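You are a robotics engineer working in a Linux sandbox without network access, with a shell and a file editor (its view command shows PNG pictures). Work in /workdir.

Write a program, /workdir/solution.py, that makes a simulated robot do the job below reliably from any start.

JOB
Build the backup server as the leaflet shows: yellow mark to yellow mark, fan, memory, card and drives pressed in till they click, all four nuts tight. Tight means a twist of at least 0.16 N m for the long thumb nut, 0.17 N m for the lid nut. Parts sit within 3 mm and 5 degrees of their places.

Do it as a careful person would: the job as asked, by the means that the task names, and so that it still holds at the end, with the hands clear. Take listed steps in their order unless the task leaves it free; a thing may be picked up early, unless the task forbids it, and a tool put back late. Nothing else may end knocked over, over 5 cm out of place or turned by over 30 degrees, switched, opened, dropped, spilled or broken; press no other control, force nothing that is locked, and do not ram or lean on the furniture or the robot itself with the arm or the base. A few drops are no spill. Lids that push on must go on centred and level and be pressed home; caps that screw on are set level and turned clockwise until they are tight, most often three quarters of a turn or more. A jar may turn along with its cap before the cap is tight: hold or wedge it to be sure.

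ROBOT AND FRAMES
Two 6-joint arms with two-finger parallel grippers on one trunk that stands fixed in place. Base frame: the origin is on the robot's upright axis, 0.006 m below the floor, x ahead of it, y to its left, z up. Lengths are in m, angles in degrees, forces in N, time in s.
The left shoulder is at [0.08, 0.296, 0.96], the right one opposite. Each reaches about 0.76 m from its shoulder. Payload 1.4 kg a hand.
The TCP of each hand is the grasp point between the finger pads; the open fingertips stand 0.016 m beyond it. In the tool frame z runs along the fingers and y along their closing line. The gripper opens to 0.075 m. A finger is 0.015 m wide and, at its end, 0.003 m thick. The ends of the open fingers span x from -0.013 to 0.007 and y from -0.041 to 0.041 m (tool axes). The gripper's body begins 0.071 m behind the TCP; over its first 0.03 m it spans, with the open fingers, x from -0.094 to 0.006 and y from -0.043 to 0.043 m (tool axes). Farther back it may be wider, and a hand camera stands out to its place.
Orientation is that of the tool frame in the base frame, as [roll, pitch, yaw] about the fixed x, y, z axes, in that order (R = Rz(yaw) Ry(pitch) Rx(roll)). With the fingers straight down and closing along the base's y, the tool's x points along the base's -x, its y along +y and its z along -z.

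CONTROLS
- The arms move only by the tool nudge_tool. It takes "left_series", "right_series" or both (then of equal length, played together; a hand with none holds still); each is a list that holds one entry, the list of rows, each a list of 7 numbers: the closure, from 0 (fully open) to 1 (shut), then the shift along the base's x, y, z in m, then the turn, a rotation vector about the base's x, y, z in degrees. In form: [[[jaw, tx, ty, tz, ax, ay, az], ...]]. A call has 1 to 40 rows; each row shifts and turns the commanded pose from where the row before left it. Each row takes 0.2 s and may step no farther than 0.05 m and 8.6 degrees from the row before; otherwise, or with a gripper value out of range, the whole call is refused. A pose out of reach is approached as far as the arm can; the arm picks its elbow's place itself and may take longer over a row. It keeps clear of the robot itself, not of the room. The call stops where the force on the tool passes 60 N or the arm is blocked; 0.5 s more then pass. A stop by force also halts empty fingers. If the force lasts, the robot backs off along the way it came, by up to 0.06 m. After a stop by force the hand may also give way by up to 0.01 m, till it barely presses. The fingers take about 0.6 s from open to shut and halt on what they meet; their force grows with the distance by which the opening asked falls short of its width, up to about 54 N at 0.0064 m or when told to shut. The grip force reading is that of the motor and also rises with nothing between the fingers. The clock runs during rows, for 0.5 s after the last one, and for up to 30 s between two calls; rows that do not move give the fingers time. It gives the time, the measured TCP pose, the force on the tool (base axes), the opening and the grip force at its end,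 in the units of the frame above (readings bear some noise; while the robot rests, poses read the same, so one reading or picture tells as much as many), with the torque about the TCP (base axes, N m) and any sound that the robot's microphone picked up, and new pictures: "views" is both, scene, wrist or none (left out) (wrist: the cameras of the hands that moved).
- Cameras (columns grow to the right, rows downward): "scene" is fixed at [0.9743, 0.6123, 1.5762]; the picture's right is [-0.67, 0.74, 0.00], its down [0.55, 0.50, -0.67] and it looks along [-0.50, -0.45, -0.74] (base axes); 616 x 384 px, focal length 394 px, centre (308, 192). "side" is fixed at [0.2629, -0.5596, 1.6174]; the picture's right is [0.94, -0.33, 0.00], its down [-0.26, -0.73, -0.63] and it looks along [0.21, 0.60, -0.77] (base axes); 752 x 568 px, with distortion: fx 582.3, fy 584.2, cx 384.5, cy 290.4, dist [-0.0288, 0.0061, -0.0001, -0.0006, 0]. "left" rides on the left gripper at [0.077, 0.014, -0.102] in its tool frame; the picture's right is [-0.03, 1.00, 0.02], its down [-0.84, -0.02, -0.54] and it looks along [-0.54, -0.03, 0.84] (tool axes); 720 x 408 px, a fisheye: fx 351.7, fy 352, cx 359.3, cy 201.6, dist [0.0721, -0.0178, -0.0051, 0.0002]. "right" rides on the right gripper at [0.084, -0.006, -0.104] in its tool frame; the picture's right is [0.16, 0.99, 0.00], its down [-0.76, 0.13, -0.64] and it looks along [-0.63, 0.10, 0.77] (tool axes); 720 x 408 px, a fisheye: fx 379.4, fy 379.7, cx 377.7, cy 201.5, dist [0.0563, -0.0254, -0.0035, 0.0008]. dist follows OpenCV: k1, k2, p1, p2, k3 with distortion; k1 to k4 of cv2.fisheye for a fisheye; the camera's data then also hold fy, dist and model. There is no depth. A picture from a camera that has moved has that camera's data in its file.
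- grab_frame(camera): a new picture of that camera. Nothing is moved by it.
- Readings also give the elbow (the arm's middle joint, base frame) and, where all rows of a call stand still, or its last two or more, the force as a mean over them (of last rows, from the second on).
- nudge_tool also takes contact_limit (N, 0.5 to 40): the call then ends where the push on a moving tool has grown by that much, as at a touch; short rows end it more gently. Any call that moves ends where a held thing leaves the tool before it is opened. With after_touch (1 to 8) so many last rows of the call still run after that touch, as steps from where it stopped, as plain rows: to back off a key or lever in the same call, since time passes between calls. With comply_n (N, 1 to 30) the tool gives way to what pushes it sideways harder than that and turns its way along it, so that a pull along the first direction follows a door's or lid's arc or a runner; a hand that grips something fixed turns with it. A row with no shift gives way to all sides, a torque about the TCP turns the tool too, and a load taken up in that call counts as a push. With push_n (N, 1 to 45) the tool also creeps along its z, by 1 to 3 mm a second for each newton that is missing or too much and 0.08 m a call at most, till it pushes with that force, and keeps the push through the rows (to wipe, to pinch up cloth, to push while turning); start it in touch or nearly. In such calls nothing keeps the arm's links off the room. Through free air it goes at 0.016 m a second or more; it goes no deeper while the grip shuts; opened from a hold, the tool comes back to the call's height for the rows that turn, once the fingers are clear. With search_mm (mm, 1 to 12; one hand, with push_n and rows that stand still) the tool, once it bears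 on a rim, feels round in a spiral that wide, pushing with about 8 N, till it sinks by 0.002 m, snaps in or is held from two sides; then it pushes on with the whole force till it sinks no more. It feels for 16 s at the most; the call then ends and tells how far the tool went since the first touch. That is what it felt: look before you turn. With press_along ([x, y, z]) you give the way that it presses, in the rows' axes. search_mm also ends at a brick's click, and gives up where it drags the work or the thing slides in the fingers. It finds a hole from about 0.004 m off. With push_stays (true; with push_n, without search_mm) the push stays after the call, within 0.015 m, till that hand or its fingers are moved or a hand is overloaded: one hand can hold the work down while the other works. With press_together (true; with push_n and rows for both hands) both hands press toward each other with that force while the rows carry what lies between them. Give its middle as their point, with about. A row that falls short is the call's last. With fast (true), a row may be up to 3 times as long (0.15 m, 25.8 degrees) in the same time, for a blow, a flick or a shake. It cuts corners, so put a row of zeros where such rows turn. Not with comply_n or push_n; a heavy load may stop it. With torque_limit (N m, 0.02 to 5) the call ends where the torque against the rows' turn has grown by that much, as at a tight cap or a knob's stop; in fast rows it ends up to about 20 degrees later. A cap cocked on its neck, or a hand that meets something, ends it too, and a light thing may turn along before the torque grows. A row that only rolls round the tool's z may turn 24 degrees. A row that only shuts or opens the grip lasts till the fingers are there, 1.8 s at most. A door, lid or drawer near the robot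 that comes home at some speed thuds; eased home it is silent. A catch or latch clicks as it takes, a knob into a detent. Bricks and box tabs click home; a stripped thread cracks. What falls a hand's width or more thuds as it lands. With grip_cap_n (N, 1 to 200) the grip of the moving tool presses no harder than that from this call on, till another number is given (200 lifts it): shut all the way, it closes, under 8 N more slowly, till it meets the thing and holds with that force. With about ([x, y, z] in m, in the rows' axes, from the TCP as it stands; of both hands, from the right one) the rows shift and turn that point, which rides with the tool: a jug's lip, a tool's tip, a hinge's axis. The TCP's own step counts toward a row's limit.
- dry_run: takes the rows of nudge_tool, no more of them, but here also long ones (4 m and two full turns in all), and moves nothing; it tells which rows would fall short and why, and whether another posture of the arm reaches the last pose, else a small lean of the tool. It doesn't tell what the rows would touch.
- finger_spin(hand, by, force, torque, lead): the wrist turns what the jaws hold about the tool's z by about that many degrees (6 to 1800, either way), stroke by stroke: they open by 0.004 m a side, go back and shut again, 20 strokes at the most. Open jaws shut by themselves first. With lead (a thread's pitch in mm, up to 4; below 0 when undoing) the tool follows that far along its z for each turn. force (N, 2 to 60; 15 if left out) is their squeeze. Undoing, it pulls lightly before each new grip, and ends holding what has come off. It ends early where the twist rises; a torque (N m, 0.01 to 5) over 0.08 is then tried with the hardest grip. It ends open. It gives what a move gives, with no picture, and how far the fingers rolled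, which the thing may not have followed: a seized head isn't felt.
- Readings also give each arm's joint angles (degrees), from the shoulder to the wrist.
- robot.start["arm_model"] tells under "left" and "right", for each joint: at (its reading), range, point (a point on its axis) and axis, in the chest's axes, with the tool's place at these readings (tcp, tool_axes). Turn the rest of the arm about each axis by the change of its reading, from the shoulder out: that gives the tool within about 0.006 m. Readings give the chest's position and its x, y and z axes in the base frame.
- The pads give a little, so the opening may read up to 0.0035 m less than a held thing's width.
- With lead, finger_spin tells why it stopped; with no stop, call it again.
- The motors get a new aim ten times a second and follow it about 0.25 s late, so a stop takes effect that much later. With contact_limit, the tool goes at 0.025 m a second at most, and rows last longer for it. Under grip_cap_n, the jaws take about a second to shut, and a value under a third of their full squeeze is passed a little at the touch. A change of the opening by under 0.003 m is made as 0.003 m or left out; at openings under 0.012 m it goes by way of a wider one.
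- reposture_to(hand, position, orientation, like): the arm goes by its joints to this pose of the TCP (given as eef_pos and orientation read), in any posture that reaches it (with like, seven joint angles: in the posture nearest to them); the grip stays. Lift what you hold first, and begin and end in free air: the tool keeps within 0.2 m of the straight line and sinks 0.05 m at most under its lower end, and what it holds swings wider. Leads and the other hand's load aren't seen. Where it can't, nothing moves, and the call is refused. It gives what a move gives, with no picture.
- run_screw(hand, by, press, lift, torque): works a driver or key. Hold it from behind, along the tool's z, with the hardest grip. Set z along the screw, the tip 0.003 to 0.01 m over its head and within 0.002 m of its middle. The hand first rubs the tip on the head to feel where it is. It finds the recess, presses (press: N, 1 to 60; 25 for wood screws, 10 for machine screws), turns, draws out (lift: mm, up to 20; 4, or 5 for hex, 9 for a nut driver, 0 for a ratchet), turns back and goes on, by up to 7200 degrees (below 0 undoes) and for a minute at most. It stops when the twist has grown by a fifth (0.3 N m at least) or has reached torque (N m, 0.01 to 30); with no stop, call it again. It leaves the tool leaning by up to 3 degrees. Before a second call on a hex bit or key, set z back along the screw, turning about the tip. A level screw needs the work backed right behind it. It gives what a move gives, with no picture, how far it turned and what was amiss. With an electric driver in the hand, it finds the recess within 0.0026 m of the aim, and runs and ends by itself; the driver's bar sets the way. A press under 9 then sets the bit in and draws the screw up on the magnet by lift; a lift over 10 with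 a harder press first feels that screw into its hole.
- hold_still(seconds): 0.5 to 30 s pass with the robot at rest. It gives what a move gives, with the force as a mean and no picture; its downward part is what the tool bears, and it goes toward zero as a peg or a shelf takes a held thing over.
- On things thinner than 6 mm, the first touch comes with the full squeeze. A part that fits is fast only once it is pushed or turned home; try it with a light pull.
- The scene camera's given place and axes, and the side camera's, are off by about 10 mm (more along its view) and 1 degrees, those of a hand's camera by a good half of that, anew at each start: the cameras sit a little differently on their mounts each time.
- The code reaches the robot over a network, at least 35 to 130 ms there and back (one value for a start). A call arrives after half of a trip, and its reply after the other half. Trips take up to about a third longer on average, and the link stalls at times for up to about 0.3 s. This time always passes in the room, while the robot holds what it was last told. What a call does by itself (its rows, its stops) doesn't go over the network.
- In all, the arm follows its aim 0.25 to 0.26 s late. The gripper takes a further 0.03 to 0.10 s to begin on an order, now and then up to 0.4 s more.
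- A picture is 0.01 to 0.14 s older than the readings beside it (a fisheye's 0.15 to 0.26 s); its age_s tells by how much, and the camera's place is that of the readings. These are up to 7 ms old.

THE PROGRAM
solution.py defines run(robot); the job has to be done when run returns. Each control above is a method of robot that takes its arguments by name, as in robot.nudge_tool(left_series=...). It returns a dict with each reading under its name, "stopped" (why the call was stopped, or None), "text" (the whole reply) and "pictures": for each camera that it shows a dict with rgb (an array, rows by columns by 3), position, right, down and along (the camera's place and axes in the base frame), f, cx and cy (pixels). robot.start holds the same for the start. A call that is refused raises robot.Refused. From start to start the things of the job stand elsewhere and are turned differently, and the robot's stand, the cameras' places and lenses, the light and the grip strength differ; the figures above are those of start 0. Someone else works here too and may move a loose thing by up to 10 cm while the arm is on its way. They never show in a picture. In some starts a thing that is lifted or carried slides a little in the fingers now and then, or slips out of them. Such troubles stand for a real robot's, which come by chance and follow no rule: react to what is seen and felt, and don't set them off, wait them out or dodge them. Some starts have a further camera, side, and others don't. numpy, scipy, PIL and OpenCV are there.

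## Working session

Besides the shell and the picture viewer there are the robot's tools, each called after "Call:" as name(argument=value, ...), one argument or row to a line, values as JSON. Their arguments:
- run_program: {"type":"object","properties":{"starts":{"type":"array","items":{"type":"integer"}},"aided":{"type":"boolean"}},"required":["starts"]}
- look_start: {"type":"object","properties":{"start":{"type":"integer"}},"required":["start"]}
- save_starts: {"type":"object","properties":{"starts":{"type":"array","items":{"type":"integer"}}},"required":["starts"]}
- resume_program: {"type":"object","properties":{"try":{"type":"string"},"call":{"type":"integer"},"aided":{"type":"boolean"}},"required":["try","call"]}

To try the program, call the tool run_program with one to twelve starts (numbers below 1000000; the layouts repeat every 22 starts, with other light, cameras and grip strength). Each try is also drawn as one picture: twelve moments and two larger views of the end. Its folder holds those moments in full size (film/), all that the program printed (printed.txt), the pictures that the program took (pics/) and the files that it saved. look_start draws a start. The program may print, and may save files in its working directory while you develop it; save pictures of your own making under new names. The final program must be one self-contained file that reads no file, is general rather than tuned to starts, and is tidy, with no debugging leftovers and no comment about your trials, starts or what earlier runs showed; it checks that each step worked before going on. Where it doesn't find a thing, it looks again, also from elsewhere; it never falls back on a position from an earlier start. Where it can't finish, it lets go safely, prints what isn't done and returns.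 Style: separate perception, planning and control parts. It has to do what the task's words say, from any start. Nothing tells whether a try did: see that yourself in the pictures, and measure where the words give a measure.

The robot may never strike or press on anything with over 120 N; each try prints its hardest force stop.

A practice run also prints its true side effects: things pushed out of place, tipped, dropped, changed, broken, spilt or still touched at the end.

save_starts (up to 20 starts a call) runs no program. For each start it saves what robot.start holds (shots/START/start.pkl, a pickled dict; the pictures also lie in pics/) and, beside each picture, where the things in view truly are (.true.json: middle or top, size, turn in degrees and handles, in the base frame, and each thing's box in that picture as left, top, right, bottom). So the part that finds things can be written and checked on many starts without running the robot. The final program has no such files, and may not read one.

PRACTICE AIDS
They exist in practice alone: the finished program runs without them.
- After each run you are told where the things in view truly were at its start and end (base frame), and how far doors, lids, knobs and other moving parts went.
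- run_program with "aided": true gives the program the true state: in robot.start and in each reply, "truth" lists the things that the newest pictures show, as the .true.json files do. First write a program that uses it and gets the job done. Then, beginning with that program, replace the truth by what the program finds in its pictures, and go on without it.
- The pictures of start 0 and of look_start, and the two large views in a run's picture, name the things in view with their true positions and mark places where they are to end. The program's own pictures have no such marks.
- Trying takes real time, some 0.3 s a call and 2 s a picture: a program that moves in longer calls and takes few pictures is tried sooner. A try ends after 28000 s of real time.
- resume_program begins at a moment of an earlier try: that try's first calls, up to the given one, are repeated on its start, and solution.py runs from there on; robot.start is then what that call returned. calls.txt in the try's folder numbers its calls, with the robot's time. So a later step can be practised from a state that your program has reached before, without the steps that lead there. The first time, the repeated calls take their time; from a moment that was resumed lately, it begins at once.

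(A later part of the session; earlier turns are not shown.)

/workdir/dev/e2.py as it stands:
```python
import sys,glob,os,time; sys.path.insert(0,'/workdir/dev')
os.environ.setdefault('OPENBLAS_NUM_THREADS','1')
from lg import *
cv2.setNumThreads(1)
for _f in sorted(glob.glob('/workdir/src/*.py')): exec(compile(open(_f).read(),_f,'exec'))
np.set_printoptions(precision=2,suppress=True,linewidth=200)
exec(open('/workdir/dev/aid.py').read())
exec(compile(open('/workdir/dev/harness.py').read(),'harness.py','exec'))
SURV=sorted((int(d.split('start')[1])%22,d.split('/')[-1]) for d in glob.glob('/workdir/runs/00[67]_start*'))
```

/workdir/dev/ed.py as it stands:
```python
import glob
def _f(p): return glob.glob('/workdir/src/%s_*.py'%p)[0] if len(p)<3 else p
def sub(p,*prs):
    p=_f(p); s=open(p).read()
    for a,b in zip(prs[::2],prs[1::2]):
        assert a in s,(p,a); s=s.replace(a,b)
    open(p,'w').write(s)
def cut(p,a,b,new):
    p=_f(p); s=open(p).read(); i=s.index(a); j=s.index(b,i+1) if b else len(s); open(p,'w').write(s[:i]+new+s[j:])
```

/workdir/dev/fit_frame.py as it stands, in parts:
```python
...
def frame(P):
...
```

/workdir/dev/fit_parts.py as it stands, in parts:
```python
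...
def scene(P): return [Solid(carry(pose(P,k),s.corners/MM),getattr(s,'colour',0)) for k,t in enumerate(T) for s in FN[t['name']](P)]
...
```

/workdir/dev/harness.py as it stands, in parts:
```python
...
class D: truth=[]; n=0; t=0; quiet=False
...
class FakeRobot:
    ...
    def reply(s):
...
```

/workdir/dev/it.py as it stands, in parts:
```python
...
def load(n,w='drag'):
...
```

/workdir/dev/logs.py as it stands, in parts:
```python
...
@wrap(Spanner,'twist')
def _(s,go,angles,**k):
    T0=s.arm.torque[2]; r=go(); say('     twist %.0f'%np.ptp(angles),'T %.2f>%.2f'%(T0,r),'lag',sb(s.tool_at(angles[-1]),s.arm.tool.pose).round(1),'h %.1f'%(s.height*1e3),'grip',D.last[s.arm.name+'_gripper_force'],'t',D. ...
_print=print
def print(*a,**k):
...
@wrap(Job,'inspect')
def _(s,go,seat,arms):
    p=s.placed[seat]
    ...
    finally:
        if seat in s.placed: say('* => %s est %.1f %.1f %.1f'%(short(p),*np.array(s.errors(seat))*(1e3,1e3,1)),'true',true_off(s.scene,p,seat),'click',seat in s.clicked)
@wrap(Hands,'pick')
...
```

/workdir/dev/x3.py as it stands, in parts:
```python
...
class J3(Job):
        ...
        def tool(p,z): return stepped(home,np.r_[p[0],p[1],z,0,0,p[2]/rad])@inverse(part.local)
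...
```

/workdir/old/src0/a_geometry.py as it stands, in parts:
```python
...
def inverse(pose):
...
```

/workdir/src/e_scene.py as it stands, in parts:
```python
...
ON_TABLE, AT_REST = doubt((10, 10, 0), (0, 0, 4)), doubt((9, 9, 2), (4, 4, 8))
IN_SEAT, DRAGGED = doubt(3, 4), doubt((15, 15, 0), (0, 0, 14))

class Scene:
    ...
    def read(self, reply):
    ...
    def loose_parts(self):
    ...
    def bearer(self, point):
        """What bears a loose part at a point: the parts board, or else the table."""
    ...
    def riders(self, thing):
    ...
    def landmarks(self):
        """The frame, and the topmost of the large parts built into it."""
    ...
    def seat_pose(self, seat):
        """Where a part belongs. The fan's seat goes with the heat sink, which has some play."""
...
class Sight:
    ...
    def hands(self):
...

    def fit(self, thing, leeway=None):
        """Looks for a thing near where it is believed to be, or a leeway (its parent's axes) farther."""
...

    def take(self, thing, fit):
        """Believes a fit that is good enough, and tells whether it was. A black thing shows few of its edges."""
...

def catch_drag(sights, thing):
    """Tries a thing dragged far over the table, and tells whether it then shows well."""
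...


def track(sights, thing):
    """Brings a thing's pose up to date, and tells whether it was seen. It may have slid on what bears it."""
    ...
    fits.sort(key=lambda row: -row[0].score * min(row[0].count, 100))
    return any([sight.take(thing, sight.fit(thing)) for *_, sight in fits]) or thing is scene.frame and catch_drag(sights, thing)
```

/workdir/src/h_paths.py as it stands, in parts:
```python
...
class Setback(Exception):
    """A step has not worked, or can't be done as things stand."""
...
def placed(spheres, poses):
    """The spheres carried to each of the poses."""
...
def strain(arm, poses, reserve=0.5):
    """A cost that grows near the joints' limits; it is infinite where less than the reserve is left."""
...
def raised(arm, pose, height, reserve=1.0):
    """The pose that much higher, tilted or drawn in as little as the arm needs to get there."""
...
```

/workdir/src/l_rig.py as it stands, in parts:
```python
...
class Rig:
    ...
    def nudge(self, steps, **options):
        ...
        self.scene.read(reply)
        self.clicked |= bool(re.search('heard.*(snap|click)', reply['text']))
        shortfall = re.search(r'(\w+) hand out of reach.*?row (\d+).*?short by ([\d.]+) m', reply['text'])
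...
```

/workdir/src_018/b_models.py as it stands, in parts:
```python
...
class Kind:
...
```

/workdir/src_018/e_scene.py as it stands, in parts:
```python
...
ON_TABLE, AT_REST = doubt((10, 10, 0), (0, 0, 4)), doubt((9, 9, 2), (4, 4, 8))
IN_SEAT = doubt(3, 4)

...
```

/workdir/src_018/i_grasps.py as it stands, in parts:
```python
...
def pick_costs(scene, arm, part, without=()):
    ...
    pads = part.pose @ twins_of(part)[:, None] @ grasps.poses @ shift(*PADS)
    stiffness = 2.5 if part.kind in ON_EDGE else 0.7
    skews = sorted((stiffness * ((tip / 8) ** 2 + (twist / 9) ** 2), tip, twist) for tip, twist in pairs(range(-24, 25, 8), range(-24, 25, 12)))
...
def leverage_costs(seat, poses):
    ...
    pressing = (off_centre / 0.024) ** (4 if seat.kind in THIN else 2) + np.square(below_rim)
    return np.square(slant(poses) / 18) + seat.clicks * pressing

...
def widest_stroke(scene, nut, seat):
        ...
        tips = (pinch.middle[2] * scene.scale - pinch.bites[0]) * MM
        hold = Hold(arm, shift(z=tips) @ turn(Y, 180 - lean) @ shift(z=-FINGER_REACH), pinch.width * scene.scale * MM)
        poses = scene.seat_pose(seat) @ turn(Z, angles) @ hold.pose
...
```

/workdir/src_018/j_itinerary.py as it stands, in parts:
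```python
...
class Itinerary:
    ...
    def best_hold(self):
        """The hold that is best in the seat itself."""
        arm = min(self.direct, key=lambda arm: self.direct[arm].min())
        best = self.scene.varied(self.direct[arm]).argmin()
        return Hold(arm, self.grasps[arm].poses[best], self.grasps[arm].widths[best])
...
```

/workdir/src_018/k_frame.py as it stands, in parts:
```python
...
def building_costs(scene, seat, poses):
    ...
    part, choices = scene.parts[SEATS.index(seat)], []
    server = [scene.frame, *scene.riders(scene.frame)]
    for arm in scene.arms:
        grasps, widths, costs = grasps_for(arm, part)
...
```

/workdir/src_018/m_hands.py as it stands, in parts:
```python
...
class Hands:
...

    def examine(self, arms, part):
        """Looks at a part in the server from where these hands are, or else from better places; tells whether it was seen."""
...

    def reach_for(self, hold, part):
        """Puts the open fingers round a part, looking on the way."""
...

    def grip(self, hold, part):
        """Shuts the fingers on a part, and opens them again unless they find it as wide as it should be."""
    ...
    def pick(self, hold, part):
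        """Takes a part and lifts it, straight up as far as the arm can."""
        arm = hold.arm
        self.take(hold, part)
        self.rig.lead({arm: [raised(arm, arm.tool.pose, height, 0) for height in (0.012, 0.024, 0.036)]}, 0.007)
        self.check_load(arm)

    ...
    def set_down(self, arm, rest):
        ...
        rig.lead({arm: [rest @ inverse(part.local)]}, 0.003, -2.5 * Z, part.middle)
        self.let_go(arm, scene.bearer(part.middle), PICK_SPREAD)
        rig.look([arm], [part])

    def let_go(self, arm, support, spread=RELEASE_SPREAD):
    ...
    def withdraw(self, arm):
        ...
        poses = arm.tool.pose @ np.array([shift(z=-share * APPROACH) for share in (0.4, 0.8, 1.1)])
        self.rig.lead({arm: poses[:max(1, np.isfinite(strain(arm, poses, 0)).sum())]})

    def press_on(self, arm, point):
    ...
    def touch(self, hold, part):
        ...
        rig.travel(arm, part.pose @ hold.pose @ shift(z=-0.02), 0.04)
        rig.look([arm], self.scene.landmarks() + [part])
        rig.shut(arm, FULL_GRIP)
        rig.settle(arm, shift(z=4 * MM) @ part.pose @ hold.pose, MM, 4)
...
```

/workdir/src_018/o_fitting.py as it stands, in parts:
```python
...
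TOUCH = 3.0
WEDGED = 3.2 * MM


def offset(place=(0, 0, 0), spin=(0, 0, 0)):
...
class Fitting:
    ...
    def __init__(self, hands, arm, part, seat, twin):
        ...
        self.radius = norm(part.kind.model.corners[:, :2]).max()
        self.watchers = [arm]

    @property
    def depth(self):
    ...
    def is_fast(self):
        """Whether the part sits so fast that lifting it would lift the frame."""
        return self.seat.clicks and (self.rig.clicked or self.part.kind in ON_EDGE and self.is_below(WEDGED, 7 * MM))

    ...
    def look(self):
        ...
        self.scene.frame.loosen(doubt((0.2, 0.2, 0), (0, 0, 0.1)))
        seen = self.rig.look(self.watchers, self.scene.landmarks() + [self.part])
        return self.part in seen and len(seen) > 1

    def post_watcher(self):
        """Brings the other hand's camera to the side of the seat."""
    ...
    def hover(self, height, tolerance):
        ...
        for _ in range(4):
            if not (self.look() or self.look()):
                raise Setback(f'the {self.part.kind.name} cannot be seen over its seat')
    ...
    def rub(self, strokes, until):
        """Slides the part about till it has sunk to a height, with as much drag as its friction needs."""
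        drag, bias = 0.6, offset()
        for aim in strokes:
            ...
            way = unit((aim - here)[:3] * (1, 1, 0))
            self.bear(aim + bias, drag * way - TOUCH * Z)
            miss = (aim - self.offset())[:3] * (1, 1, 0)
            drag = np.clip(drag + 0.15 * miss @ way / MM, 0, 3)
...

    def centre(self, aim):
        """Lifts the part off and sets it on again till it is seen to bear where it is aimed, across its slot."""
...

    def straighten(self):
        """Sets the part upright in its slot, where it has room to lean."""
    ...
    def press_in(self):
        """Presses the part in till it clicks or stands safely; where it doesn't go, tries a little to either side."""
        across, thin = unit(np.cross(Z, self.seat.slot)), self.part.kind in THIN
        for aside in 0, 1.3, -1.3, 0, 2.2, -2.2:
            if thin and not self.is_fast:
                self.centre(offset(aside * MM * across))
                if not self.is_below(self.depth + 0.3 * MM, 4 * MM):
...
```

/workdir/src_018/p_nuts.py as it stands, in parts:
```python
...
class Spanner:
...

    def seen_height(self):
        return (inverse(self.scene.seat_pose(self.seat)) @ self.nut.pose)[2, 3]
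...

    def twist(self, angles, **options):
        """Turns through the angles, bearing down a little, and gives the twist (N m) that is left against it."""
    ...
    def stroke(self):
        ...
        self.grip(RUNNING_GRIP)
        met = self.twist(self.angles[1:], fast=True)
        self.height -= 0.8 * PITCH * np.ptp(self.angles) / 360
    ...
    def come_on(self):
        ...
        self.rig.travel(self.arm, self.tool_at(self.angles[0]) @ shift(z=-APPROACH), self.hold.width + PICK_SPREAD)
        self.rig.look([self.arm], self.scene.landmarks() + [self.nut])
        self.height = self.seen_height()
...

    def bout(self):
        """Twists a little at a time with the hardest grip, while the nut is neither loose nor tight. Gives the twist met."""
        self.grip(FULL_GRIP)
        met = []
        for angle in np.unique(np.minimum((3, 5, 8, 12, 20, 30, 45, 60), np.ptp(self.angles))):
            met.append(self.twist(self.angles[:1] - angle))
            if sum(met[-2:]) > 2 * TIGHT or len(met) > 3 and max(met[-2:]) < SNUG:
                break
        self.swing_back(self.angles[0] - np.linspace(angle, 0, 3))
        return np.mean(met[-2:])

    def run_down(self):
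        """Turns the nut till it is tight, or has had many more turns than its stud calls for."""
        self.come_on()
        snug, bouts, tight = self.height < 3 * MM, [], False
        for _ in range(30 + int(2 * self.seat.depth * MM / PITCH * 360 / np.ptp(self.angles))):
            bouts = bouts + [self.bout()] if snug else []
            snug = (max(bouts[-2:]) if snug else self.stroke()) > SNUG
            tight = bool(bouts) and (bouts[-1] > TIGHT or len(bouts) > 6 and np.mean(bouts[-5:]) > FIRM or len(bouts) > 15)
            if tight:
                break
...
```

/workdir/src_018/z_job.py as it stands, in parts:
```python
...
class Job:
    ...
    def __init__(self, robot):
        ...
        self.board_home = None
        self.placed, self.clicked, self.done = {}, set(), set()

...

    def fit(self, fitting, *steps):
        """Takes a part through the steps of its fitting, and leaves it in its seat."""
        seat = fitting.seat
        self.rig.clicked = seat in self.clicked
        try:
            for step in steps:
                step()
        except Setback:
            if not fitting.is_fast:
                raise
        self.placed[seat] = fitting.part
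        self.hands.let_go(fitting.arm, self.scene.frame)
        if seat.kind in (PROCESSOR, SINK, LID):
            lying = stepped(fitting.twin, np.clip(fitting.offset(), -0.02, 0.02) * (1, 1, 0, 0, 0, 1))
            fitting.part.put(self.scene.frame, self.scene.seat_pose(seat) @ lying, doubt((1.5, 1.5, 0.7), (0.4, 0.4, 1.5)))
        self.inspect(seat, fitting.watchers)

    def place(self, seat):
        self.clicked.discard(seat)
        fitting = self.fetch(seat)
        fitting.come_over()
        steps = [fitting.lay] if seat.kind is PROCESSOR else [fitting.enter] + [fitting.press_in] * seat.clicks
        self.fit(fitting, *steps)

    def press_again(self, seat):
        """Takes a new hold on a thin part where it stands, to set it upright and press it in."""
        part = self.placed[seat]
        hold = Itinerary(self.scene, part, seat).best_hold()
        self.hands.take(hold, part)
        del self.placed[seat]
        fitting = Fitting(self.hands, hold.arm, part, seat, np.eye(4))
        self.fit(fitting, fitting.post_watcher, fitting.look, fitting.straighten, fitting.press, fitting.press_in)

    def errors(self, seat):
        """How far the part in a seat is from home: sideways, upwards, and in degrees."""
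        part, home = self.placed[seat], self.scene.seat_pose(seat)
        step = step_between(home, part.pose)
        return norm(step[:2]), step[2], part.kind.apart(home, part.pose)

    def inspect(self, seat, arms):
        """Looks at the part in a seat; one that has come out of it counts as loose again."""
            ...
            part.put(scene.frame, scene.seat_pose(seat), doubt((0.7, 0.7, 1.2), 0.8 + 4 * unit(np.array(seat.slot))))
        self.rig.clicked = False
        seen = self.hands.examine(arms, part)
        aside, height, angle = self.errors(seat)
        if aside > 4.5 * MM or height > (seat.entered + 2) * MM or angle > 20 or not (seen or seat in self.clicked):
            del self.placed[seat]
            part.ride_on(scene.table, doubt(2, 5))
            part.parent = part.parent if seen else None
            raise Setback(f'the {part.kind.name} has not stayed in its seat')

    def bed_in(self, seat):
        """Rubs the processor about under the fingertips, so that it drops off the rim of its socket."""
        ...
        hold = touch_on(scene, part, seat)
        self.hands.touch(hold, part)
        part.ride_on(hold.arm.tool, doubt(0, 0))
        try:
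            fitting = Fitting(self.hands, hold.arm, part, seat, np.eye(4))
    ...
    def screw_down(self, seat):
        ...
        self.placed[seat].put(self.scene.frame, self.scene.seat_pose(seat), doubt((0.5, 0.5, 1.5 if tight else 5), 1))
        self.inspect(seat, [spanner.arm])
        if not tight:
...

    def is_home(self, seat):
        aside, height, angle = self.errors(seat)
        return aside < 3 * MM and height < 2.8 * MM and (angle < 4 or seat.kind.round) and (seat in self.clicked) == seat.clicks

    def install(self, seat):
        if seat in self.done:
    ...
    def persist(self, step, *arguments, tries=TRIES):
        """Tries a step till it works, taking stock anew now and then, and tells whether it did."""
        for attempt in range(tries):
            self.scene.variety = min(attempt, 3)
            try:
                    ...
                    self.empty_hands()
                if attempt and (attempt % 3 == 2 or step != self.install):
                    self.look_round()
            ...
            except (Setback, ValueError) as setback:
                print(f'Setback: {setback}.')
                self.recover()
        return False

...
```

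```bash
cd /workdir/dev; cat > p2.py <<'EOF'
from ed import *
cut('e','def catch_drag','def track(','')
sub('e',' or thing is scene.frame and catch_drag(sights, thing)','',
 "IN_SEAT, DRAGGED = doubt(3, 4), doubt((15, 15, 0), (0, 0, 14))","IN_SEAT = doubt(3, 4)")
# hands
cut('m','    def examine(','    def reach_for','''    def view_server(self, arms, *parts):
        """Looks at the server and at parts in or over it, and tells whether they were seen. The server has to be."""
        seen = set(self.rig.look(arms, dict.fromkeys([*self.scene.landmarks(), *parts])))
        if seen.isdisjoint(self.scene.landmarks()):
            raise Lost
        return seen.issuperset(parts)

    def examine(self, arms, part):
        """Looks at a part in the server from where these hands are, or else from better places; tells whether it was seen."""
        seen = []
        with suppress(Lost):
            seen += [self.view_server(arms, part)] if arms else []
        for arm in self.scene.arms:
            if not any(seen) and self.watch(arm, outposts(part)):
                with suppress(Lost):
                    seen.append(self.view_server([arm], part))
        if not seen:
            raise Lost
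        return any(seen)

''')
sub('m','''        """Takes a part and lifts it, straight up as far as the arm can."""
        arm = hold.arm
        self.take(hold, part)
        self.rig.lead({arm: [raised(arm, arm.tool.pose, height, 0) for height in (0.012, 0.024, 0.036)]}, 0.007)
''','''        """Takes a part and lifts it, straight up as far as the arm can. One that is held fast is left where it is."""
        arm, support = hold.arm, part.parent
        self.take(hold, part)
        start = arm.tool.pose
        rising = [raised(arm, start, height, 0) for height in (0.012, 0.024, 0.036)]
        self.rig.lead({arm: rising}, 0.007)
        if rising[-1][2, 3] - arm.tool.pose[2, 3] > 0.02:
            self.rig.lead({arm: [start]}, 0.005)
            self.let_go(arm, support)
            raise Setback(f'the {part.kind.name} does not come free')
''',
'''        self.let_go(arm, scene.bearer(part.middle), PICK_SPREAD)
''','''        self.let_go(arm, scene.bearer(part.middle), PICK_SPREAD)
        part.put(part.parent, shift(z=rest[2, 3] - part.pose[2, 3]) @ part.pose, doubt((3, 3, 1), 3))
''',
'''        self.rig.lead({arm: poses[:max(1, np.isfinite(strain(arm, poses, 0)).sum())]})
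''','''        poses = poses[:max(1, np.isfinite(strain(arm, poses, 0)).sum())]
        self.rig.lead({arm: poses})
        self.rig.float(arm)
        self.rig.settle(arm, poses[-1], 4 * MM, 2)
''',
"rig.look([arm], self.scene.landmarks() + [part])\n        rig.shut","self.view_server([arm], part)\n        rig.shut")
sub('l',"self.clicked |= bool(re.search('heard.*(snap|click)', reply['text']))",
"""for sound in re.findall('snap|click|pop', ' '.join(re.findall('heard.*', reply['text']))):
            self.clicked = sound != 'pop'""")
# grasps
sub('i',"stiffness = 2.5 if part.kind in ON_EDGE else 0.7","stiffness = 4 if part.kind is PROCESSOR else 2.5 if part.kind in ON_EDGE else 0.7",
"    return np.square(slant(poses) / 18) + seat.clicks * pressing","    return np.square(slant(poses) / 18) + (seat.kind is FAN) * (slant(poses) / 32) ** 4 + seat.clicks * pressing",
"turn(Y, 180 - lean) @ shift(z=-FINGER_REACH), pinch","turn(Y, 180 - lean) @ shift(3.5 * MM, 0, -FINGER_REACH), pinch")
# fitting
cut('o','''        seen = self.rig.look(self.watchers''','    def post_watcher','''        with suppress(Lost):
            return self.hands.view_server(self.watchers, self.part)

''')
sub('o','''            if not (self.look() or self.look()):''','''            if not (self.look() or self.hands.view_server(self.watchers, self.part)):''',
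'''        """Slides the part about till it has sunk to a height, with as much drag as its friction needs."""
        drag, bias = 0.6, offset()''','''        """Slides the part about till it has sunk to a height, with as much drag as its friction needs and a light push."""
        drag, push, bias = 0.6, TOUCH, offset()''',
"self.bear(aim + bias, drag * way - TOUCH * Z)\n","self.bear(aim + bias, drag * way - push * Z)\n            push = np.clip(push + 0.4 * (TOUCH - self.arm.force[2]), 2, 8)\n",
"        with suppress(Lost):\n            return self.hands.view_server(self.watchers, self.part)\n","        try:\n            return self.hands.view_server(self.watchers, self.part)\n        except Lost:\n            return False\n")
cut('o','    def centre(','    def straighten','''    def centre(self, aim, tolerance):
        """Lifts the part off and sets it on again till it is seen to bear where it is aimed, across its slot."""
        bias, along = offset(), offset(unit(np.array(self.seat.slot)))
        for _ in range(4):
            aim = aim * (1 - along) + along * self.offset() * self.is_below(self.entered, 4 * MM)
            if self.miss(aim) > tolerance:
                height = max(self.offset()[2], self.entered - 2 * MM)
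                self.rig.lead({self.arm: [self.arm.tool.pose, shift(z=height + 4 * MM - self.offset()[2]) @ self.arm.tool.pose]}, 0.004)
                self.rig.settle(self.arm, self.tool_at(aim + bias, height + 3 * MM), 0.5 * MM)
                if self.miss(aim + bias) < 1.5 * MM:
                    self.touch_down(aim + bias, height)
                self.look()
                bias = np.clip(bias + 0.6 * (aim - self.offset()) * (1, 1, 0, 0, 0, 1), -MOST_BIAS, MOST_BIAS)

''')
sub('o',"WEDGED = 3.2 * MM\n","WEDGED = 3.2 * MM\nMOST_BIAS = np.repeat([2 * MM, np.radians(2)], 3)\n",
'''        across, thin = unit(np.cross(Z, self.seat.slot)), self.part.kind in THIN
        for aside in 0, 1.3, -1.3, 0, 2.2, -2.2:
            if thin and not self.is_fast:
                self.centre(offset(aside * MM * across))''','''        thin = self.part.kind in THIN
        for aside, tolerance in zip((0, 1.3, -1.3, 0, 2.2, -2.2), (1.8, 1, 1, 1, 1, 1)):
            if thin and not self.is_fast:
                self.centre(offset(aside * MM * self.across), tolerance * MM)''',
"        self.watchers = [arm]\n\n    @property","        self.across = unit(np.cross(Z, seat.slot))\n        self.watchers = [arm]\n\n    @property",
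'''        return self.seat.clicks and (self.rig.clicked or self.part.kind in ON_EDGE and self.is_below(WEDGED, 7 * MM))''',
'''        beside = self.part.kind in THIN and abs(self.offset()[:3] @ self.across) > 3.7 * MM
        return self.seat.clicks and (self.rig.clicked or self.part.kind in ON_EDGE and self.is_below(WEDGED, 7 * MM) and not beside)''')
# nuts
cut('p','    def twist(','    def grip','''    def twist(self, angles, push, **options):
        """Turns through the angles, bearing down, and gives the twist (N m) that is left against it."""
        self.rig.lead({self.arm: self.tool_at(angles)}, 0.04, -push * Z, self.arm.tool.pose[:3, 3], **options)
        return self.arm.torque[2]

''')
sub('p',"self.twist(self.angles[1:], fast=True)","self.twist(self.angles[1:], 2.5, fast=True)",
"self.rig.look([self.arm], self.scene.landmarks() + [self.nut])","self.hands.view_server([self.arm], self.nut)")
cut('p','    def bout(','    def run_down','''    def bout(self):
        """Twists a little at a time with the hardest grip, while the nut is neither loose nor tight, and gives the twist met.

        The hand bears down so that the frame stays put, and gives up where that turns along and drags it aside."""
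        self.grip(FULL_GRIP)
        met, place = [], carry(self.arm.tool.pose, PADS)
        for angle in np.unique(np.minimum((3, 5, 8, 12, 20, 30, 45, 60), np.ptp(self.angles))):
            met.append(self.twist(self.angles[:1] - angle, 7))
            dragged = norm((carry(self.arm.tool.pose, PADS) - place)[:2]) > 5 * MM
            if dragged or sum(met[-2:]) > 2 * TIGHT or len(met) > 3 and max(met[-2:]) < SNUG:
                break
        self.rig.lead({self.arm: [self.arm.tool.pose]}, 0.04)
        self.swing_back(self.angles[0] - np.linspace(angle, 0, 3))
        if max(met) > SNUG:
            self.scene.frame.loosen(ON_TABLE * (1 if dragged else 0.02))
            self.hands.view_server([self.arm])
            self.rig.settle(self.arm, self.tool_at(self.angles[0]), MM, 2)
        return np.mean(met[-2:])

''')
EOF
python p2.py; grep -n "PADS\b.*=\|FINGERTIPS.*=\|FINGER_REACH.*=\|BLADE_CORNERS.*=" ../src/*.py | head; grep -n "THUMB_NUT =\|LID_NUT =" -A3 ../src/b_models.py; grep -n "def hand_model" -A22 ../src/*.py | cut -c1-190; cat tw.py
```

```text
../src/b_models.py:152:FINGER_REACH = 16 * MM
../src/b_models.py:153:PADS, FINGERTIPS = 0.008 * Z, FINGER_REACH * Z
../src/b_models.py:154:BLADE_CORNERS = np.array([(5.9, 0, 16), (-4.7, 0, 16), (-18.5, 0, 3.7)]) * MM
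118:THUMB_NUT = Kind('long thumb nut', [cylinder(0, 0, 7.9, (0, 1.9), RED), cylinder(0, 0, 5.3, (1.9, 29), RED),
119-                                    cylinder(0, 0, 8.9, (29, 41.7), RED)],
120-                 ANY_TURN, [((0, 0, 35), 18, Y, [7]), ((0, 0, 15.5), 10.5, Y, [5], 0.5)], spacing=1.2)
121-FAN = Kind('processor fan', fan_solids(), (0, 90, 180, 270),
--
134:LID_NUT = Kind('lid nut', [cylinder(0, 0, 7.3, (0, 5), BRASS), cylinder(0, 0, 11, (5, 16.7), BRASS)],
135-               ANY_TURN, [((0, 0, 11), 22, Y, [6])], spacing=1.2)
136-
137-# Where a part belongs in the frame (mm); how far above that it can first touch, and below which height it
../src/b_models.py:158:def hand_model(side, opening):
../src/b_models.py-159-    """The gripper in the tool's axes, at an opening in mm; the fingers alone show edges."""
../src/b_models.py-160-    blade = [(5.9, -0.15, 16), (-4.7, -0.15, 16), (5.9, 2.75, 16), (-18.5, 0.35, 3.7),
../src/b_models.py-161-             (-66.7, 2.8, -55.5), (7.7, 2.8, -55), (7.7, 14.1, -55)]
../src/b_models.py-162-    rib = [(7.4, 1.7, -15.1), (7.4, 7.75, -15.1), (7.7, 23.5, -53.8), (7.8, 23.5, -61.7),
../src/b_models.py-163-           (7.8, 3.6, -61.7), (-28.7, 3.6, -61.9), (-28.7, 23.5, -61.9)]
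../src/b_models.py-164-    solids = [Solid([(x, a * (y + opening / 2), z) for x, y, z in corners], FINGER)
../src/b_models.py-165-              for corners, a in pairs((blade, rib), SIDES)]
../src/b_models.py-166-    rack = (side * (opening / 2 - 35), side * (opening / 2 + 23))
../src/b_models.py-167-    return Model(solids + [box((-14, 8), rack, (-80, -62), FINGER, plain=True),
../src/b_models.py-168-                           box((-94, 7), 43, (-101, -70), FINGER, plain=True),
../src/b_models.py-169-                           box((-79, -9), 35, (-270, -101), FINGER, plain=True)])
import re,sys,glob
for f in sorted(glob.glob('/workdir/runs/%s_start*/say.txt'%sys.argv[1])):
    o=''; last=None
    for l in open(f):
        m=re.search(r'twist (\d+) T \S+>(\S+) .* h (\S+) grip (\S+)',l)
        if l.startswith('* STEP') and 'nut' in l: o+='\n %s: '%l.split()[2]; last=None
        if m:
            a,T,h=int(m[1]),round(100*float(m[2])),m[3]
            if last is None: o+='[%d h%s]'%(a,h)
            o+=(' %d'%T if a else ('(g%.0f '%float(m[4]) if last!=0 else ',')+'%d'%T); last=a
        elif 'left the tool' in l: o+=' LEFT'; last=None
        elif l.startswith('* => nut'): v=l.split('true')[1].replace('[',' ').replace(']',' ').split(); o+=' <z%s y%s>'%(v[2],v[3]); last=None
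    print(f.split('/')[-2],o)
```

```bash
cd /workdir/dev; cat > p3.py <<'EOF'
from ed import *
sub('p','''    def seen_height(self):''','''    @property
    def grip_point(self):
        return carry(self.arm.tool.pose @ inverse(self.hold.pose), np.array(self.nut.kind.pinches[0].middle) * MM)

    def seen_height(self):''',
"-push * Z, self.arm.tool.pose[:3, 3], **options)","-push * Z, self.grip_point, **options)",
"met, place = [], carry(self.arm.tool.pose, PADS)","met, places = [], []",
"""            dragged = norm((carry(self.arm.tool.pose, PADS) - place)[:2]) > 5 * MM
""","""            places.append(self.grip_point[:2])
            dragged = norm(places[-1] - places[0]) > 5 * MM
""")
cut('z','    def fit(self','    def errors','''    def fit(self, fitting, *steps):
        """Takes a part through the steps of its fitting, and leaves it in its seat."""
        seat = fitting.seat
        self.rig.clicked = self.clicked[seat]
        try:
            for step in steps:
                step()
        except Setback:
            if not fitting.is_fast:
                raise
        self.placed[seat], self.clicked[seat] = fitting.part, self.rig.clicked and seat.clicks
        self.hands.let_go(fitting.arm, self.scene.frame)
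        if seat.kind in (PROCESSOR, SINK, LID):
            lying = stepped(fitting.twin, np.clip(fitting.offset(), -0.02, 0.02) * (1, 1, 0, 0, 0, 1))
            fitting.part.put(self.scene.frame, self.scene.seat_pose(seat) @ lying, doubt((1.5, 1.5, 0.7), (0.4, 0.4, 1.5)))
        self.clicked[seat] &= self.rig.clicked
        self.inspect(seat, fitting.watchers)

    def place(self, seat):
        """Puts a part into a seat. A nut that already stands on its stud is left there."""
        self.clicked[seat] = False
        for part in self.scene.loose_parts():
            if part.kind is seat.kind and part.kind.round and self.is_in(seat, part):
                self.placed[seat] = part
                return part.ride_on(self.scene.frame, doubt(1, 2))
        fitting = self.fetch(seat)
        fitting.come_over()
        steps = [fitting.lay] if seat.kind is PROCESSOR else [fitting.enter] + [fitting.press_in] * seat.clicks
        self.fit(fitting, *steps)

    def press_again(self, seat):
        """Takes a new hold on a thin part where it stands, to set it upright and press it in."""
        part = self.placed[seat]
        if not np.isfinite(Itinerary(self.scene, part, seat).least):
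            self.bring_frame([seat])
        hold = Itinerary(self.scene, part, seat).best_hold()
        self.hands.take(hold, part)
        del self.placed[seat]
        fitting = Fitting(self.hands, hold.arm, part, seat, np.eye(4))
        self.fit(fitting, fitting.post_watcher, fitting.look, fitting.straighten, fitting.press, fitting.press_in)

''')
cut('z','    def errors','    def bed_in','''    def errors(self, seat, part):
        """How far a part is from home: sideways, upwards, and in degrees."""
        home = self.scene.seat_pose(seat)
        step = step_between(home, part.pose)
        return norm(step[:2]), step[2], part.kind.apart(home, part.pose)

    def is_in(self, seat, part):
        aside, height, angle = self.errors(seat, part)
        return aside < 4.5 * MM and height < (seat.entered + 2) * MM and angle < 20

    def is_home(self, seat):
        aside, height, angle = self.errors(seat, self.placed[seat])
        return (self.clicked[seat] if seat.clicks else aside < 3 * MM and height < 2.8 * MM) and (angle < 4 or seat.kind.round)

    def inspect(self, seat, arms):
        """Looks at the part in a seat; one that has come out counts as loose again. One that has clicked can at most lean."""
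        scene, part = self.scene, self.placed[seat]
        if self.clicked[seat]:
            part.put(scene.frame, scene.seat_pose(seat), doubt((0.7, 0.7, 1.2), 0.8 + 4 * unit(np.array(seat.slot))))
            if part.kind in THIN:
                self.hands.examine(arms, part)
            return
        seen = self.hands.examine(arms, part)
        if not (seen and self.is_in(seat, part)):
            del self.placed[seat]
            part.ride_on(scene.table, doubt(2, 5))
            part.parent = part.parent if seen else None
            raise Setback(f'the {part.kind.name} has not stayed in its seat')

''')
cut('z','''    def is_home(self, seat):
        aside, height, angle = self.errors(seat)
''','    def install','')
sub('z',"self.placed, self.clicked, self.done = {}, set(), set()","self.placed, self.clicked, self.done = {}, dict.fromkeys(SEATS, False), set()",
'''        self.hands.touch(hold, part)
        self.hands.press_on(hold.arm, carry(hold.arm.tool.pose, FINGERTIPS))
''','''        self.rig.clicked = False
        try:
            self.hands.touch(hold, part)
            self.hands.press_on(hold.arm, carry(hold.arm.tool.pose, FINGERTIPS))
        finally:
            self.clicked[seat] = self.rig.clicked
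''',
'''        """Tries a step till it works, taking stock anew now and then, and tells whether it did."""
''','''        """Tries a step till it works, taking stock anew now and then, and tells whether it did."""
        lost = False
''',
"if attempt and (attempt % 3 == 2 or step != self.install):","if lost or attempt and (attempt % 3 == 2 or step != self.install):",
"""                print(f'Setback: {setback}.')
""","""                print(f'Setback: {setback}.')
                lost = isinstance(setback, Lost)
""")
sub('k',"    server = [scene.frame, *scene.riders(scene.frame)]\n","    server = [scene.frame] + [rider for rider in scene.riders(scene.frame) if rider.kind is not seat.kind\n                              or norm(step_between(rider.pose, scene.seat_pose(seat))[:3]) > 0.01]\n")
sub('j',"""        arm = min(self.direct, key=lambda arm: self.direct[arm].min())
""","""        if not np.isfinite(self.least):
            raise Setback(f'no hand gets to the {self.part.kind.name} in its seat')
        arm = min(self.direct, key=lambda arm: self.direct[arm].min())
""")
sub('logs.py',"s.errors(seat))","s.errors(seat,p))","seat in s.clicked)","s.clicked[seat])","def _(s,go,angles,**k):","def _(s,go,angles,push,**k):",
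"'grip',D.last[s.arm.name+'_gripper_force'],'t',D.t)","'grip',D.last[s.arm.name+'_gripper_force'],'t',D.t,'F',s.arm.force)")
EOF
python p3.py; python -c "from e2 import *"; grep -h "heard" ../runs/018_*/say.txt | grep -o "heard.*" | sort | uniq -c | sort -rn | head; cat rd.py; grep -n "def read_log" -A12 e2.py; grep -n "def squared\|def apart" -A6 ../src/b_models.py
```

```text
     51 heard: snap
      1 heard: thud, thud
      1 heard: pop
# rd.py RUN_start arm from to : readings
import sys,pickle,numpy as np
run,h,a,b=sys.argv[1],{'l':'left','r':'right'}[sys.argv[2]],int(sys.argv[3]),int(sys.argv[4])
with open('/workdir/runs/%s/log.pk'%run,'rb') as f:
    n=0; cmd=None
    while n<=b:
        name,kw,r=pickle.load(f)
        if cmd is None: cmd=np.array(r[h+'_eef_pos'])
        if h+'_series' in kw: cmd=cmd+np.array(kw[h+'_series'][0])[:,1:4].sum(0)
        if n>=a and h+'_series' in kw and 'views' not in kw: print(n,(np.array(kw[h+'_series'][0])[:,1:4].sum(0)*1e3).round(1),(np.array(r[h+'_eef_pos'])*1e3).round(1),r[h+'_ft_force'],r[h+'_wrist_torque'],round(r[h+'_grip_width']*1e3,1))
        n+=1
29:    def apart(self, a, b):
30-        """The angle between two poses of such a thing, taking its twins as the same."""
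31-        if self.round:
32-            return angle_between(a[:3, 2], b[:3, 2])
33-        cosines = (np.einsum('ij,nij->n', a[:3, :3], (b @ self.twins)[:, :3, :3]) - 1) / 2
34-        return np.degrees(np.arccos(np.clip(cosines.max(), -1, 1)))
35-
```

```bash
cd /workdir/dev; cat > lf.py <<'EOF'
import sys,pickle,numpy as np,glob,re,collections
R=collections.defaultdict(list)
for d in sorted(glob.glob('/workdir/runs/%s_start*'%sys.argv[1])):
    L=[]
    with open(d+'/log.pk','rb') as f:
        while 1:
            try: n,kw,r=pickle.load(f)
            except EOFError: break
            L.append((kw,{k:r[k] for k in r if 'eef' in k}))
    for m in re.finditer(r'\* pick #(\d+) (\w+) (\w)',open(d+'/say.txt').read()):
        n=int(m[1]); h={'l':'left','r':'right'}[m[3]]
        for k in range(n,min(n+30,len(L)-2)):
            if 'grip_cap_n' in L[k][0]:
                kw=L[k+1][0]
                if h+'_series' in kw and kw[h+'_series'][0][0][0]==1: R[m[2]].append(round(1e3*(L[k+1][1][h+'_eef_pos'][2]-L[k][1][h+'_eef_pos'][2])))
                break
for k,v in R.items(): print(k,sorted(v))
EOF
python lf.py '01[78]'
```

```text
nut [8, 9, 11, 11, 17, 18, 19, 19, 21, 21, 21, 21, 21, 22, 22, 22, 24, 24, 24, 25, 25, 25, 25, 25, 25, 25, 25, 26, 26, 27, 27, 27, 27, 28, 28, 28, 28, 28, 29, 29, 29, 29, 29, 29, 29, 29, 30, 30, 30, 30, 30, 30, 30, 30, 31, 31, 31, 31, 31, 31, 31, 31, 31, 31, 31, 31, 31, 32, 32, 32, 32, 32, 33, 33, 33, 33, 33, 33, 33, 33, 34, 34, 34, 34, 34, 34, 34, 34, 34, 34, 34, 35, 35, 35, 35, 35, 36]
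proce [25, 26, 29, 30, 30, 31, 31, 31, 32, 32, 34, 34, 34, 34, 35, 35, 35, 35, 36, 36]
sink [8, 26, 28, 28, 28, 29, 29, 29, 29, 30, 30, 30, 31, 31, 31, 32, 32, 32, 32, 33, 33, 33, 34]
fan [24, 25, 25, 26, 27, 27, 27, 28, 28, 28, 29, 29, 30, 31, 33, 33, 33, 33, 33, 34, 34, 34, 36]
modul [9, 22, 23, 26, 28, 28, 29, 29, 29, 30, 31, 31, 32, 32, 32, 32, 32, 32, 32, 32, 33, 33, 33, 34, 34, 35, 35, 35, 35, 35, 36, 36, 36]
card [19, 20, 25, 27, 28, 29, 29, 30, 30, 30, 33, 33, 33, 33, 34, 39, 41]
drive [18, 22, 25, 25, 25, 25, 26, 27, 27, 27, 28, 28, 29, 29, 30, 30, 30, 30, 30, 31, 31, 31, 32, 32, 33, 33, 33, 33, 34, 34, 34, 35]
lid [4, 14, 15, 16, 17, 18, 20, 20, 21, 23, 23, 24, 25, 25, 27, 28, 31]
```

```bash
cd /workdir/dev; cat > p4.py <<'EOF'
from ed import *
cut('m','''        """Takes a part and lifts it''','        self.check_load(arm)','''        """Takes a part and lifts it, straight up as far as the arm can."""
        arm = hold.arm
        self.take(hold, part)
        self.rig.lead({arm: [raised(arm, arm.tool.pose, height, 0) for height in (0.012, 0.024, 0.036)]}, 0.007)
''')
sub('z','''A nut that already stands on its stud is left there."""''','''One that already stands there, and may be fast, is left in it."""''',
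"part.kind is seat.kind and part.kind.round and self.is_in(seat, part)","part.kind is seat.kind and (seat.clicks or part.kind.round) and self.is_in(seat, part)",
"def inspect(self, seat, arms):","def inspect(self, seat, arms, felt=False):",
"seen = self.hands.examine(arms, part)\n","seen = self.hands.examine(arms, part) or felt\n",
"self.inspect(seat, [spanner.arm])","self.inspect(seat, [spanner.arm], felt=True)")
sub('logs.py',"def _(s,go,seat,arms):","def _(s,go,seat,arms,**k):")
EOF
python p4.py; cat ac.py t7.py; ls surv | head -60; cat fast.txt
```

```text
from e2 import *
exec(open('logs.py').read().split('D.o=[]')[0])
D.tr=[]
@wrap(Survey,'follow')
def _(s,go,thing,pose,lw,most):
    r=go(); D.tr.append((thing,most,r,thing.pose,thing.middle)); return r
@wrap(ColourChart,'guesses')
def _(s,go,thing,*a):
    r=go(); D.g.setdefault(thing,r); D.chart=s; return r
@wrap(TopView,'matches')
def _(s,go,*a): D.top=s; return go()
def err(sc,th,pose,mid,T,ref):
    G=true_poses([t for t in T if t['name']=='server frame'][0],FRAME,1)[0]@inverse(sc.frame.pose); pose=G@pose; mid=carry(G,mid)
    c=[t for t in T if t['name'].endswith(th.kind.name)]; t=min(c,key=lambda t:norm(mid-t['centre'])); d=norm((mid-t['centre'])[:2])*1e3
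    R=[x for x in ref.things if x.kind is th.kind and x.found and norm(x.middle-t['centre'])<.025]
    return d,th.kind.apart(pose,R[0].pose if R and t['tilt']>3 else turn(Z,t['yaw']))
def one(f):
    L,ref=pickle.load(open(f,'rb')); T=all_truth([(0,r) for r in L]); t0=time.process_time(); D.tr=[]; D.g={}
    sc=Scene(L[0]); S=Survey(sc,L); S.find_frame(); S.find_workplace(); t1=time.process_time()
    if os.environ.get('W')!='1': S.find_parts()
    o='%s cpu %.0f+%.0f'%(f[-7:-4],t1-t0,time.process_time()-t1); st={}
    for th in sc.things:
        if not any(t[0] is th for t in D.tr) and th not in D.g: continue
        D.g.setdefault(th,[(0,th.pose)])
        d,a=err(sc,th,th.pose,th.middle,T,ref) if th.found else (999,0)
        if d>12+8*(th is sc.lid_board) or a>9:
            o+='\n   %s %.0fmm %.0f° | '%(th.kind.name,d,a)+' '.join('%.2f:%.0f/%.0f'%(r,*err(sc,th,p,m,T,ref)) for t,n,r,p,m in D.tr if t is th)[:50]+' | g '+' '.join('%.2f:%.0f/%.0f'%(r,*err(sc,th,p,carry(p,th.kind.model.middle),T,ref)) for r,p in D.g[th][:3])
        else: st.setdefault(th.kind.name,[]).append((d,a,max(r for t,n,r,_,_ in D.tr if t is th),D.g[th][0][0],sum(t[0] is th for t in D.tr)))
    pickle.dump(sc,open('/workdir/surv/found_%s.sc'%f[-7:-4],'wb'))
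    im=(100+100*D.top.relief@inverse(TONE_AXES).T).clip(0,255).astype(np.uint8); px=lambda P:((P[:,1::-1]-CHART[0,0,1::-1])/CELL).astype(np.int32)
    im[abs(sc.overhang(CHART))<.002]=255,0,0
    for b in sc.bodies()[:-1]: cv2.polylines(im,[cv2.convexHull(px(carry(b.pose,b.model.corners*b.scale)))],True,(255,255,0))
    return o,st,im[::-1,::-1].copy()
if __name__=='__main__':
    from multiprocessing import Pool
    fs=sorted(f for a in sys.argv[1:] for f in glob.glob('/workdir/surv/%s.pkl'%a)); ST={}; ims=[]
    with Pool(2) as p:
        for o,st,im in p.imap(one,fs):
            print(o,end='\n' if '\n' in o else '; ',flush=True); ims.append(im)
            for k,v in st.items(): ST.setdefault(k,[]).extend(v)
    print()
    for k,v in ST.items(): v=np.array(v); print('%-15s'%k,len(v),'d %.1f a %.1f/%.1f fit %.2f/%.2f col %.2f/%.2f n %.1f'%(v[:,0].mean(),v[:,1].mean(),v[:,1].max(),v[:,2].mean(),v[:,2].min(),v[:,3].mean(),v[:,3].min(),v[:,4].mean()))
    mont(ims,4,labels=[f[-7:-4] for f in fs],g=1)
# whole job on a kinematic fake, from found scenes
from e2 import *
import e2
exec(open('logs.py').read().split('D.o=[]')[0])
O=[]; say=lambda *a:None
def g(h): return '%s(%.0f,%.0f)'%(h.arm.name[0],slant(h.pose),1e3*norm(carry(h.pose,FINGERTIPS)[:2]))
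Rig.look=lambda s,a,t:list(t)
Job.look_round=lambda s:O.append('SURVEY')
@wrap(Hands,'reach_for')
def _(s,go,hold,part):
    D.width=hold.width; l=inverse(hold.pose); w=norm(sb(l,squared(part.kind,l))[3:]); O.append(g(hold)+('w%.0f'%w if w>3 else '')); go()
@wrap(Hands,'slide')
def _(s,go,th,way):
    D.width=th.kind.pinches[0].width*MM; O.append(('FRAME %.2f,%.2f,%.0f'%(*way[-1][:2,3],heading(way[-1][:,0]))) if th.kind is FRAME else 'BOARD %d,%d,%d'%tuple(sb(way[0],way[-1])[[0,1,5]]) if way[-1] is not D.j.board_home else 'back'); go()
    if way[-1] is not D.j.board_home: pickle.dump(s.scene,open(D.f.replace('found','drag'),'wb'))
@wrap(Hands,'set_down')
def _(s,go,arm,rest):
    p=arm.load; O.append('dn' if rest[2,2]>.5 else 'LAY'); go(); p.put(p.parent,rest,doubt(1,1))
@wrap(Hands,'hand_over')
def _(s,go,*a): O.append('=>'); go()
@wrap(Itinerary,'from_hold')
def _(s,go,h):
    r=go()
    if r.action=='seat' and r.cost>6: O.append('c%.0f'%r.cost)
    return r
@wrap(Hands,'watch')
def _(s,go,*a):
    r=go()
    if not r: O.append('NOWATCH')
    return r
def rd(s):
    s.come_on(); s.hands.withdraw(s.arm)
    if np.ptp(s.angles)<140 or slant(s.hold.pose)>17: O.append('sp%d/%.0f'%(np.ptp(s.angles),slant(s.hold.pose)))
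    return True
Spanner.run_down=rd
Fitting.sink=Fitting.lay=lambda s:s.rig.lead({s.arm:[s.tool_at(offset(),0)]})
Fitting.rub=lambda s,*a:s.sink(); 
def po(s,*a): s.rig.clicked=True
Fitting.press_in=po
Hands.press_on=po
_p=print
def print(*a): O.append(' '.join(a).replace('Setback: ','!!')[:70])
e2.print=print
def one(f):
    O.clear(); sc=pickle.load(open(f,'rb')); t0=time.process_time(); S0=Scene; e2.Scene=lambda st:sc; rb=FakeRobot(sc); j=Job(rb); e2.Scene=S0
    D.f=f; D.j=j; P=j.persist
    def persist(step,*a,tries=2):
        n=len(O); P(step,*a,tries=2)
        if step==j.install:
            seat=a[0]; o=O[n:]; del O[n:]
            if len(o)>1 or 'w' in ''.join(o): O.append('|%d:'%SEATS.index(seat)+' '.join(o))
            for a in sc.arms:
                if a.load: a.load.parent=None; a.load=None; j.rig.open(a)
            if seat not in j.placed: p=[p for p in sc.parts if p.kind is seat.kind and p.parent is not sc.frame][0]; p.put(sc.frame,sc.seat_pose(seat),doubt(1,1)); j.placed[seat]=p; j.clicked.add(seat)
        return True
    j.persist=persist
    try:
        sc.false_finds=[]; sc.random=np.random.default_rng(0); sc.variety=0
        Survey.load_board(types.SimpleNamespace(scene=sc)); j.build()
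    except Exception: O.append('\n'.join(l for l in traceback.format_exc().split('\n')[-7:] if '^^' not in l))
    return '%s t%.0f cpu%.0f '%(f[-6:-3],rb.t,time.process_time()-t0)+' '.join(O)
if __name__=='__main__':
    from multiprocessing import Pool
    with Pool(2,maxtasksperchild=1) as p:
        for o in p.imap(one,sorted(f for a in sys.argv[1:] for f in glob.glob('/workdir/surv/found_%s.sc'%a))): _p(o,flush=True)
()
ls: cannot access 'surv': No such file or directory
```

```bash
cd /workdir/dev; sed -i 's/j.clicked.add(seat)/j.clicked[seat]=seat.clicks/' t7.py; ls -la --time-style=+%d_%H:%M ../surv | awk '{print $6,$7}' | grep -v drag | tr '\n' ' '; timeout 560 python t7.py a05 a13 a02 a04 2>&1 | cut -c1-900
```

```text
  05_03:03 . 05_09:31 .. 05_02:12 a00.pkl 05_02:12 a01.pkl 05_02:12 a02.pkl 05_02:12 a03.pkl 05_02:12 a04.pkl 05_02:12 a05.pkl 05_02:12 a06.pkl 05_02:12 a07.pkl 05_02:12 a08.pkl 05_02:12 a09.pkl 05_02:12 a10.pkl 05_02:12 a11.pkl 05_02:12 a12.pkl 05_02:12 a13.pkl 05_02:12 a14.pkl 05_02:12 a15.pkl 05_02:12 a16.pkl 05_02:12 a17.pkl 05_02:12 a18.pkl 05_02:12 a19.pkl 05_02:12 a20.pkl 05_02:12 a21.pkl 05_02:12 b01.pkl 05_02:12 b03.pkl 05_02:12 b08.pkl 05_02:13 b09.pkl 05_02:12 b11.pkl 05_02:13 b15.pkl 05_02:12 b32.pkl 05_02:12 b41.pkl 05_07:47 found_a00.sc 05_07:47 found_a01.sc 05_07:47 found_a02.sc 05_07:47 found_a03.sc 05_07:48 found_a04.sc 05_07:48 found_a05.sc 05_02:57 found_a06.sc 05_02:40 found_a07.sc 05_07:49 found_a08.sc 05_02:40 found_a09.sc 05_02:41 found_a10.sc 05_02:41 found_a11.sc 05_02:41 found_a12.sc 05_07:49 found_a13.sc 05_02:57 found_a14.sc 05_02:47 found_a15.sc 05_02:42 found_a16.sc 05_02:57 found_a17.sc 05_02:43 found_a18.sc 05_02:43 found_a19.sc 05_02:43 found_a20.sc 05_02:48 found_a21.sc 05_02:43 found_b01.sc 05_02:44 found_b03.sc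 05_02:48 found_b08.sc 05_02:44 found_b09.sc 05_02:45 found_b11.sc 05_02:48 found_b15.sc 05_02:45 found_b32.sc 05_02:45 found_b41.sc a02 t697 cpu44 r(0,0) dn r(0,0) dn FRAME 0.49,-0.06,143 |2:r(60,4) c17 |3:r(50,5) c8 sp150/25 |6:r(40,20) c10 FRAME 0.53,-0.03,179 FRAME 0.51,-0.01,-151 |10:l(43,31)w16 !!the left arm finds no free way. |12:l(30,3) sp120/34
a04 t940 cpu87 l(10,1) dn r(0,0) dn FRAME 0.53,0.06,-125 FRAME 0.48,0.05,-155 FRAME 0.48,0.05,151 FRAME 0.47,0.06,121 |3:r(90,5) LAY r(50,5) c8 sp135/25 FRAME 0.41,0.04,91 |6:r(10,2) => l(130,47) => r(20,21) BOARD -99,-10,0 back
a05 t772 cpu49 FRAME 0.43,0.08,-5 |1:r(42,5)w25 |2:r(50,5) dn r(20,2) |3:r(90,7) LAY r(50,5) dn r(0,0) BOARD -99,10,0 |7:r(90,33) => l(20,2) back BOARD -99,-50,48 back |11:l(20,2) sp120/25
a13 t640 cpu44 l(0,0) dn FRAME 0.40,-0.02,-84 |3:r(100,5) LAY r(50,5) dn r(0,0) |4:!!no processor fan was within reach. SURVEY !!no processor fan was within reach. BOARD -49,0,0 back
```

```bash
cd /workdir; rm -rf src_019; cp -r src src_019; cd dev; (nice -n 19 python ac.py a06 a07 a09 'a1[0-24-9]' 'a2?' > ac.out 2>&1 &) ; df -h /workdir | tail -1
```

```text
/dev/vda        252G   24G   58G  29% /
```

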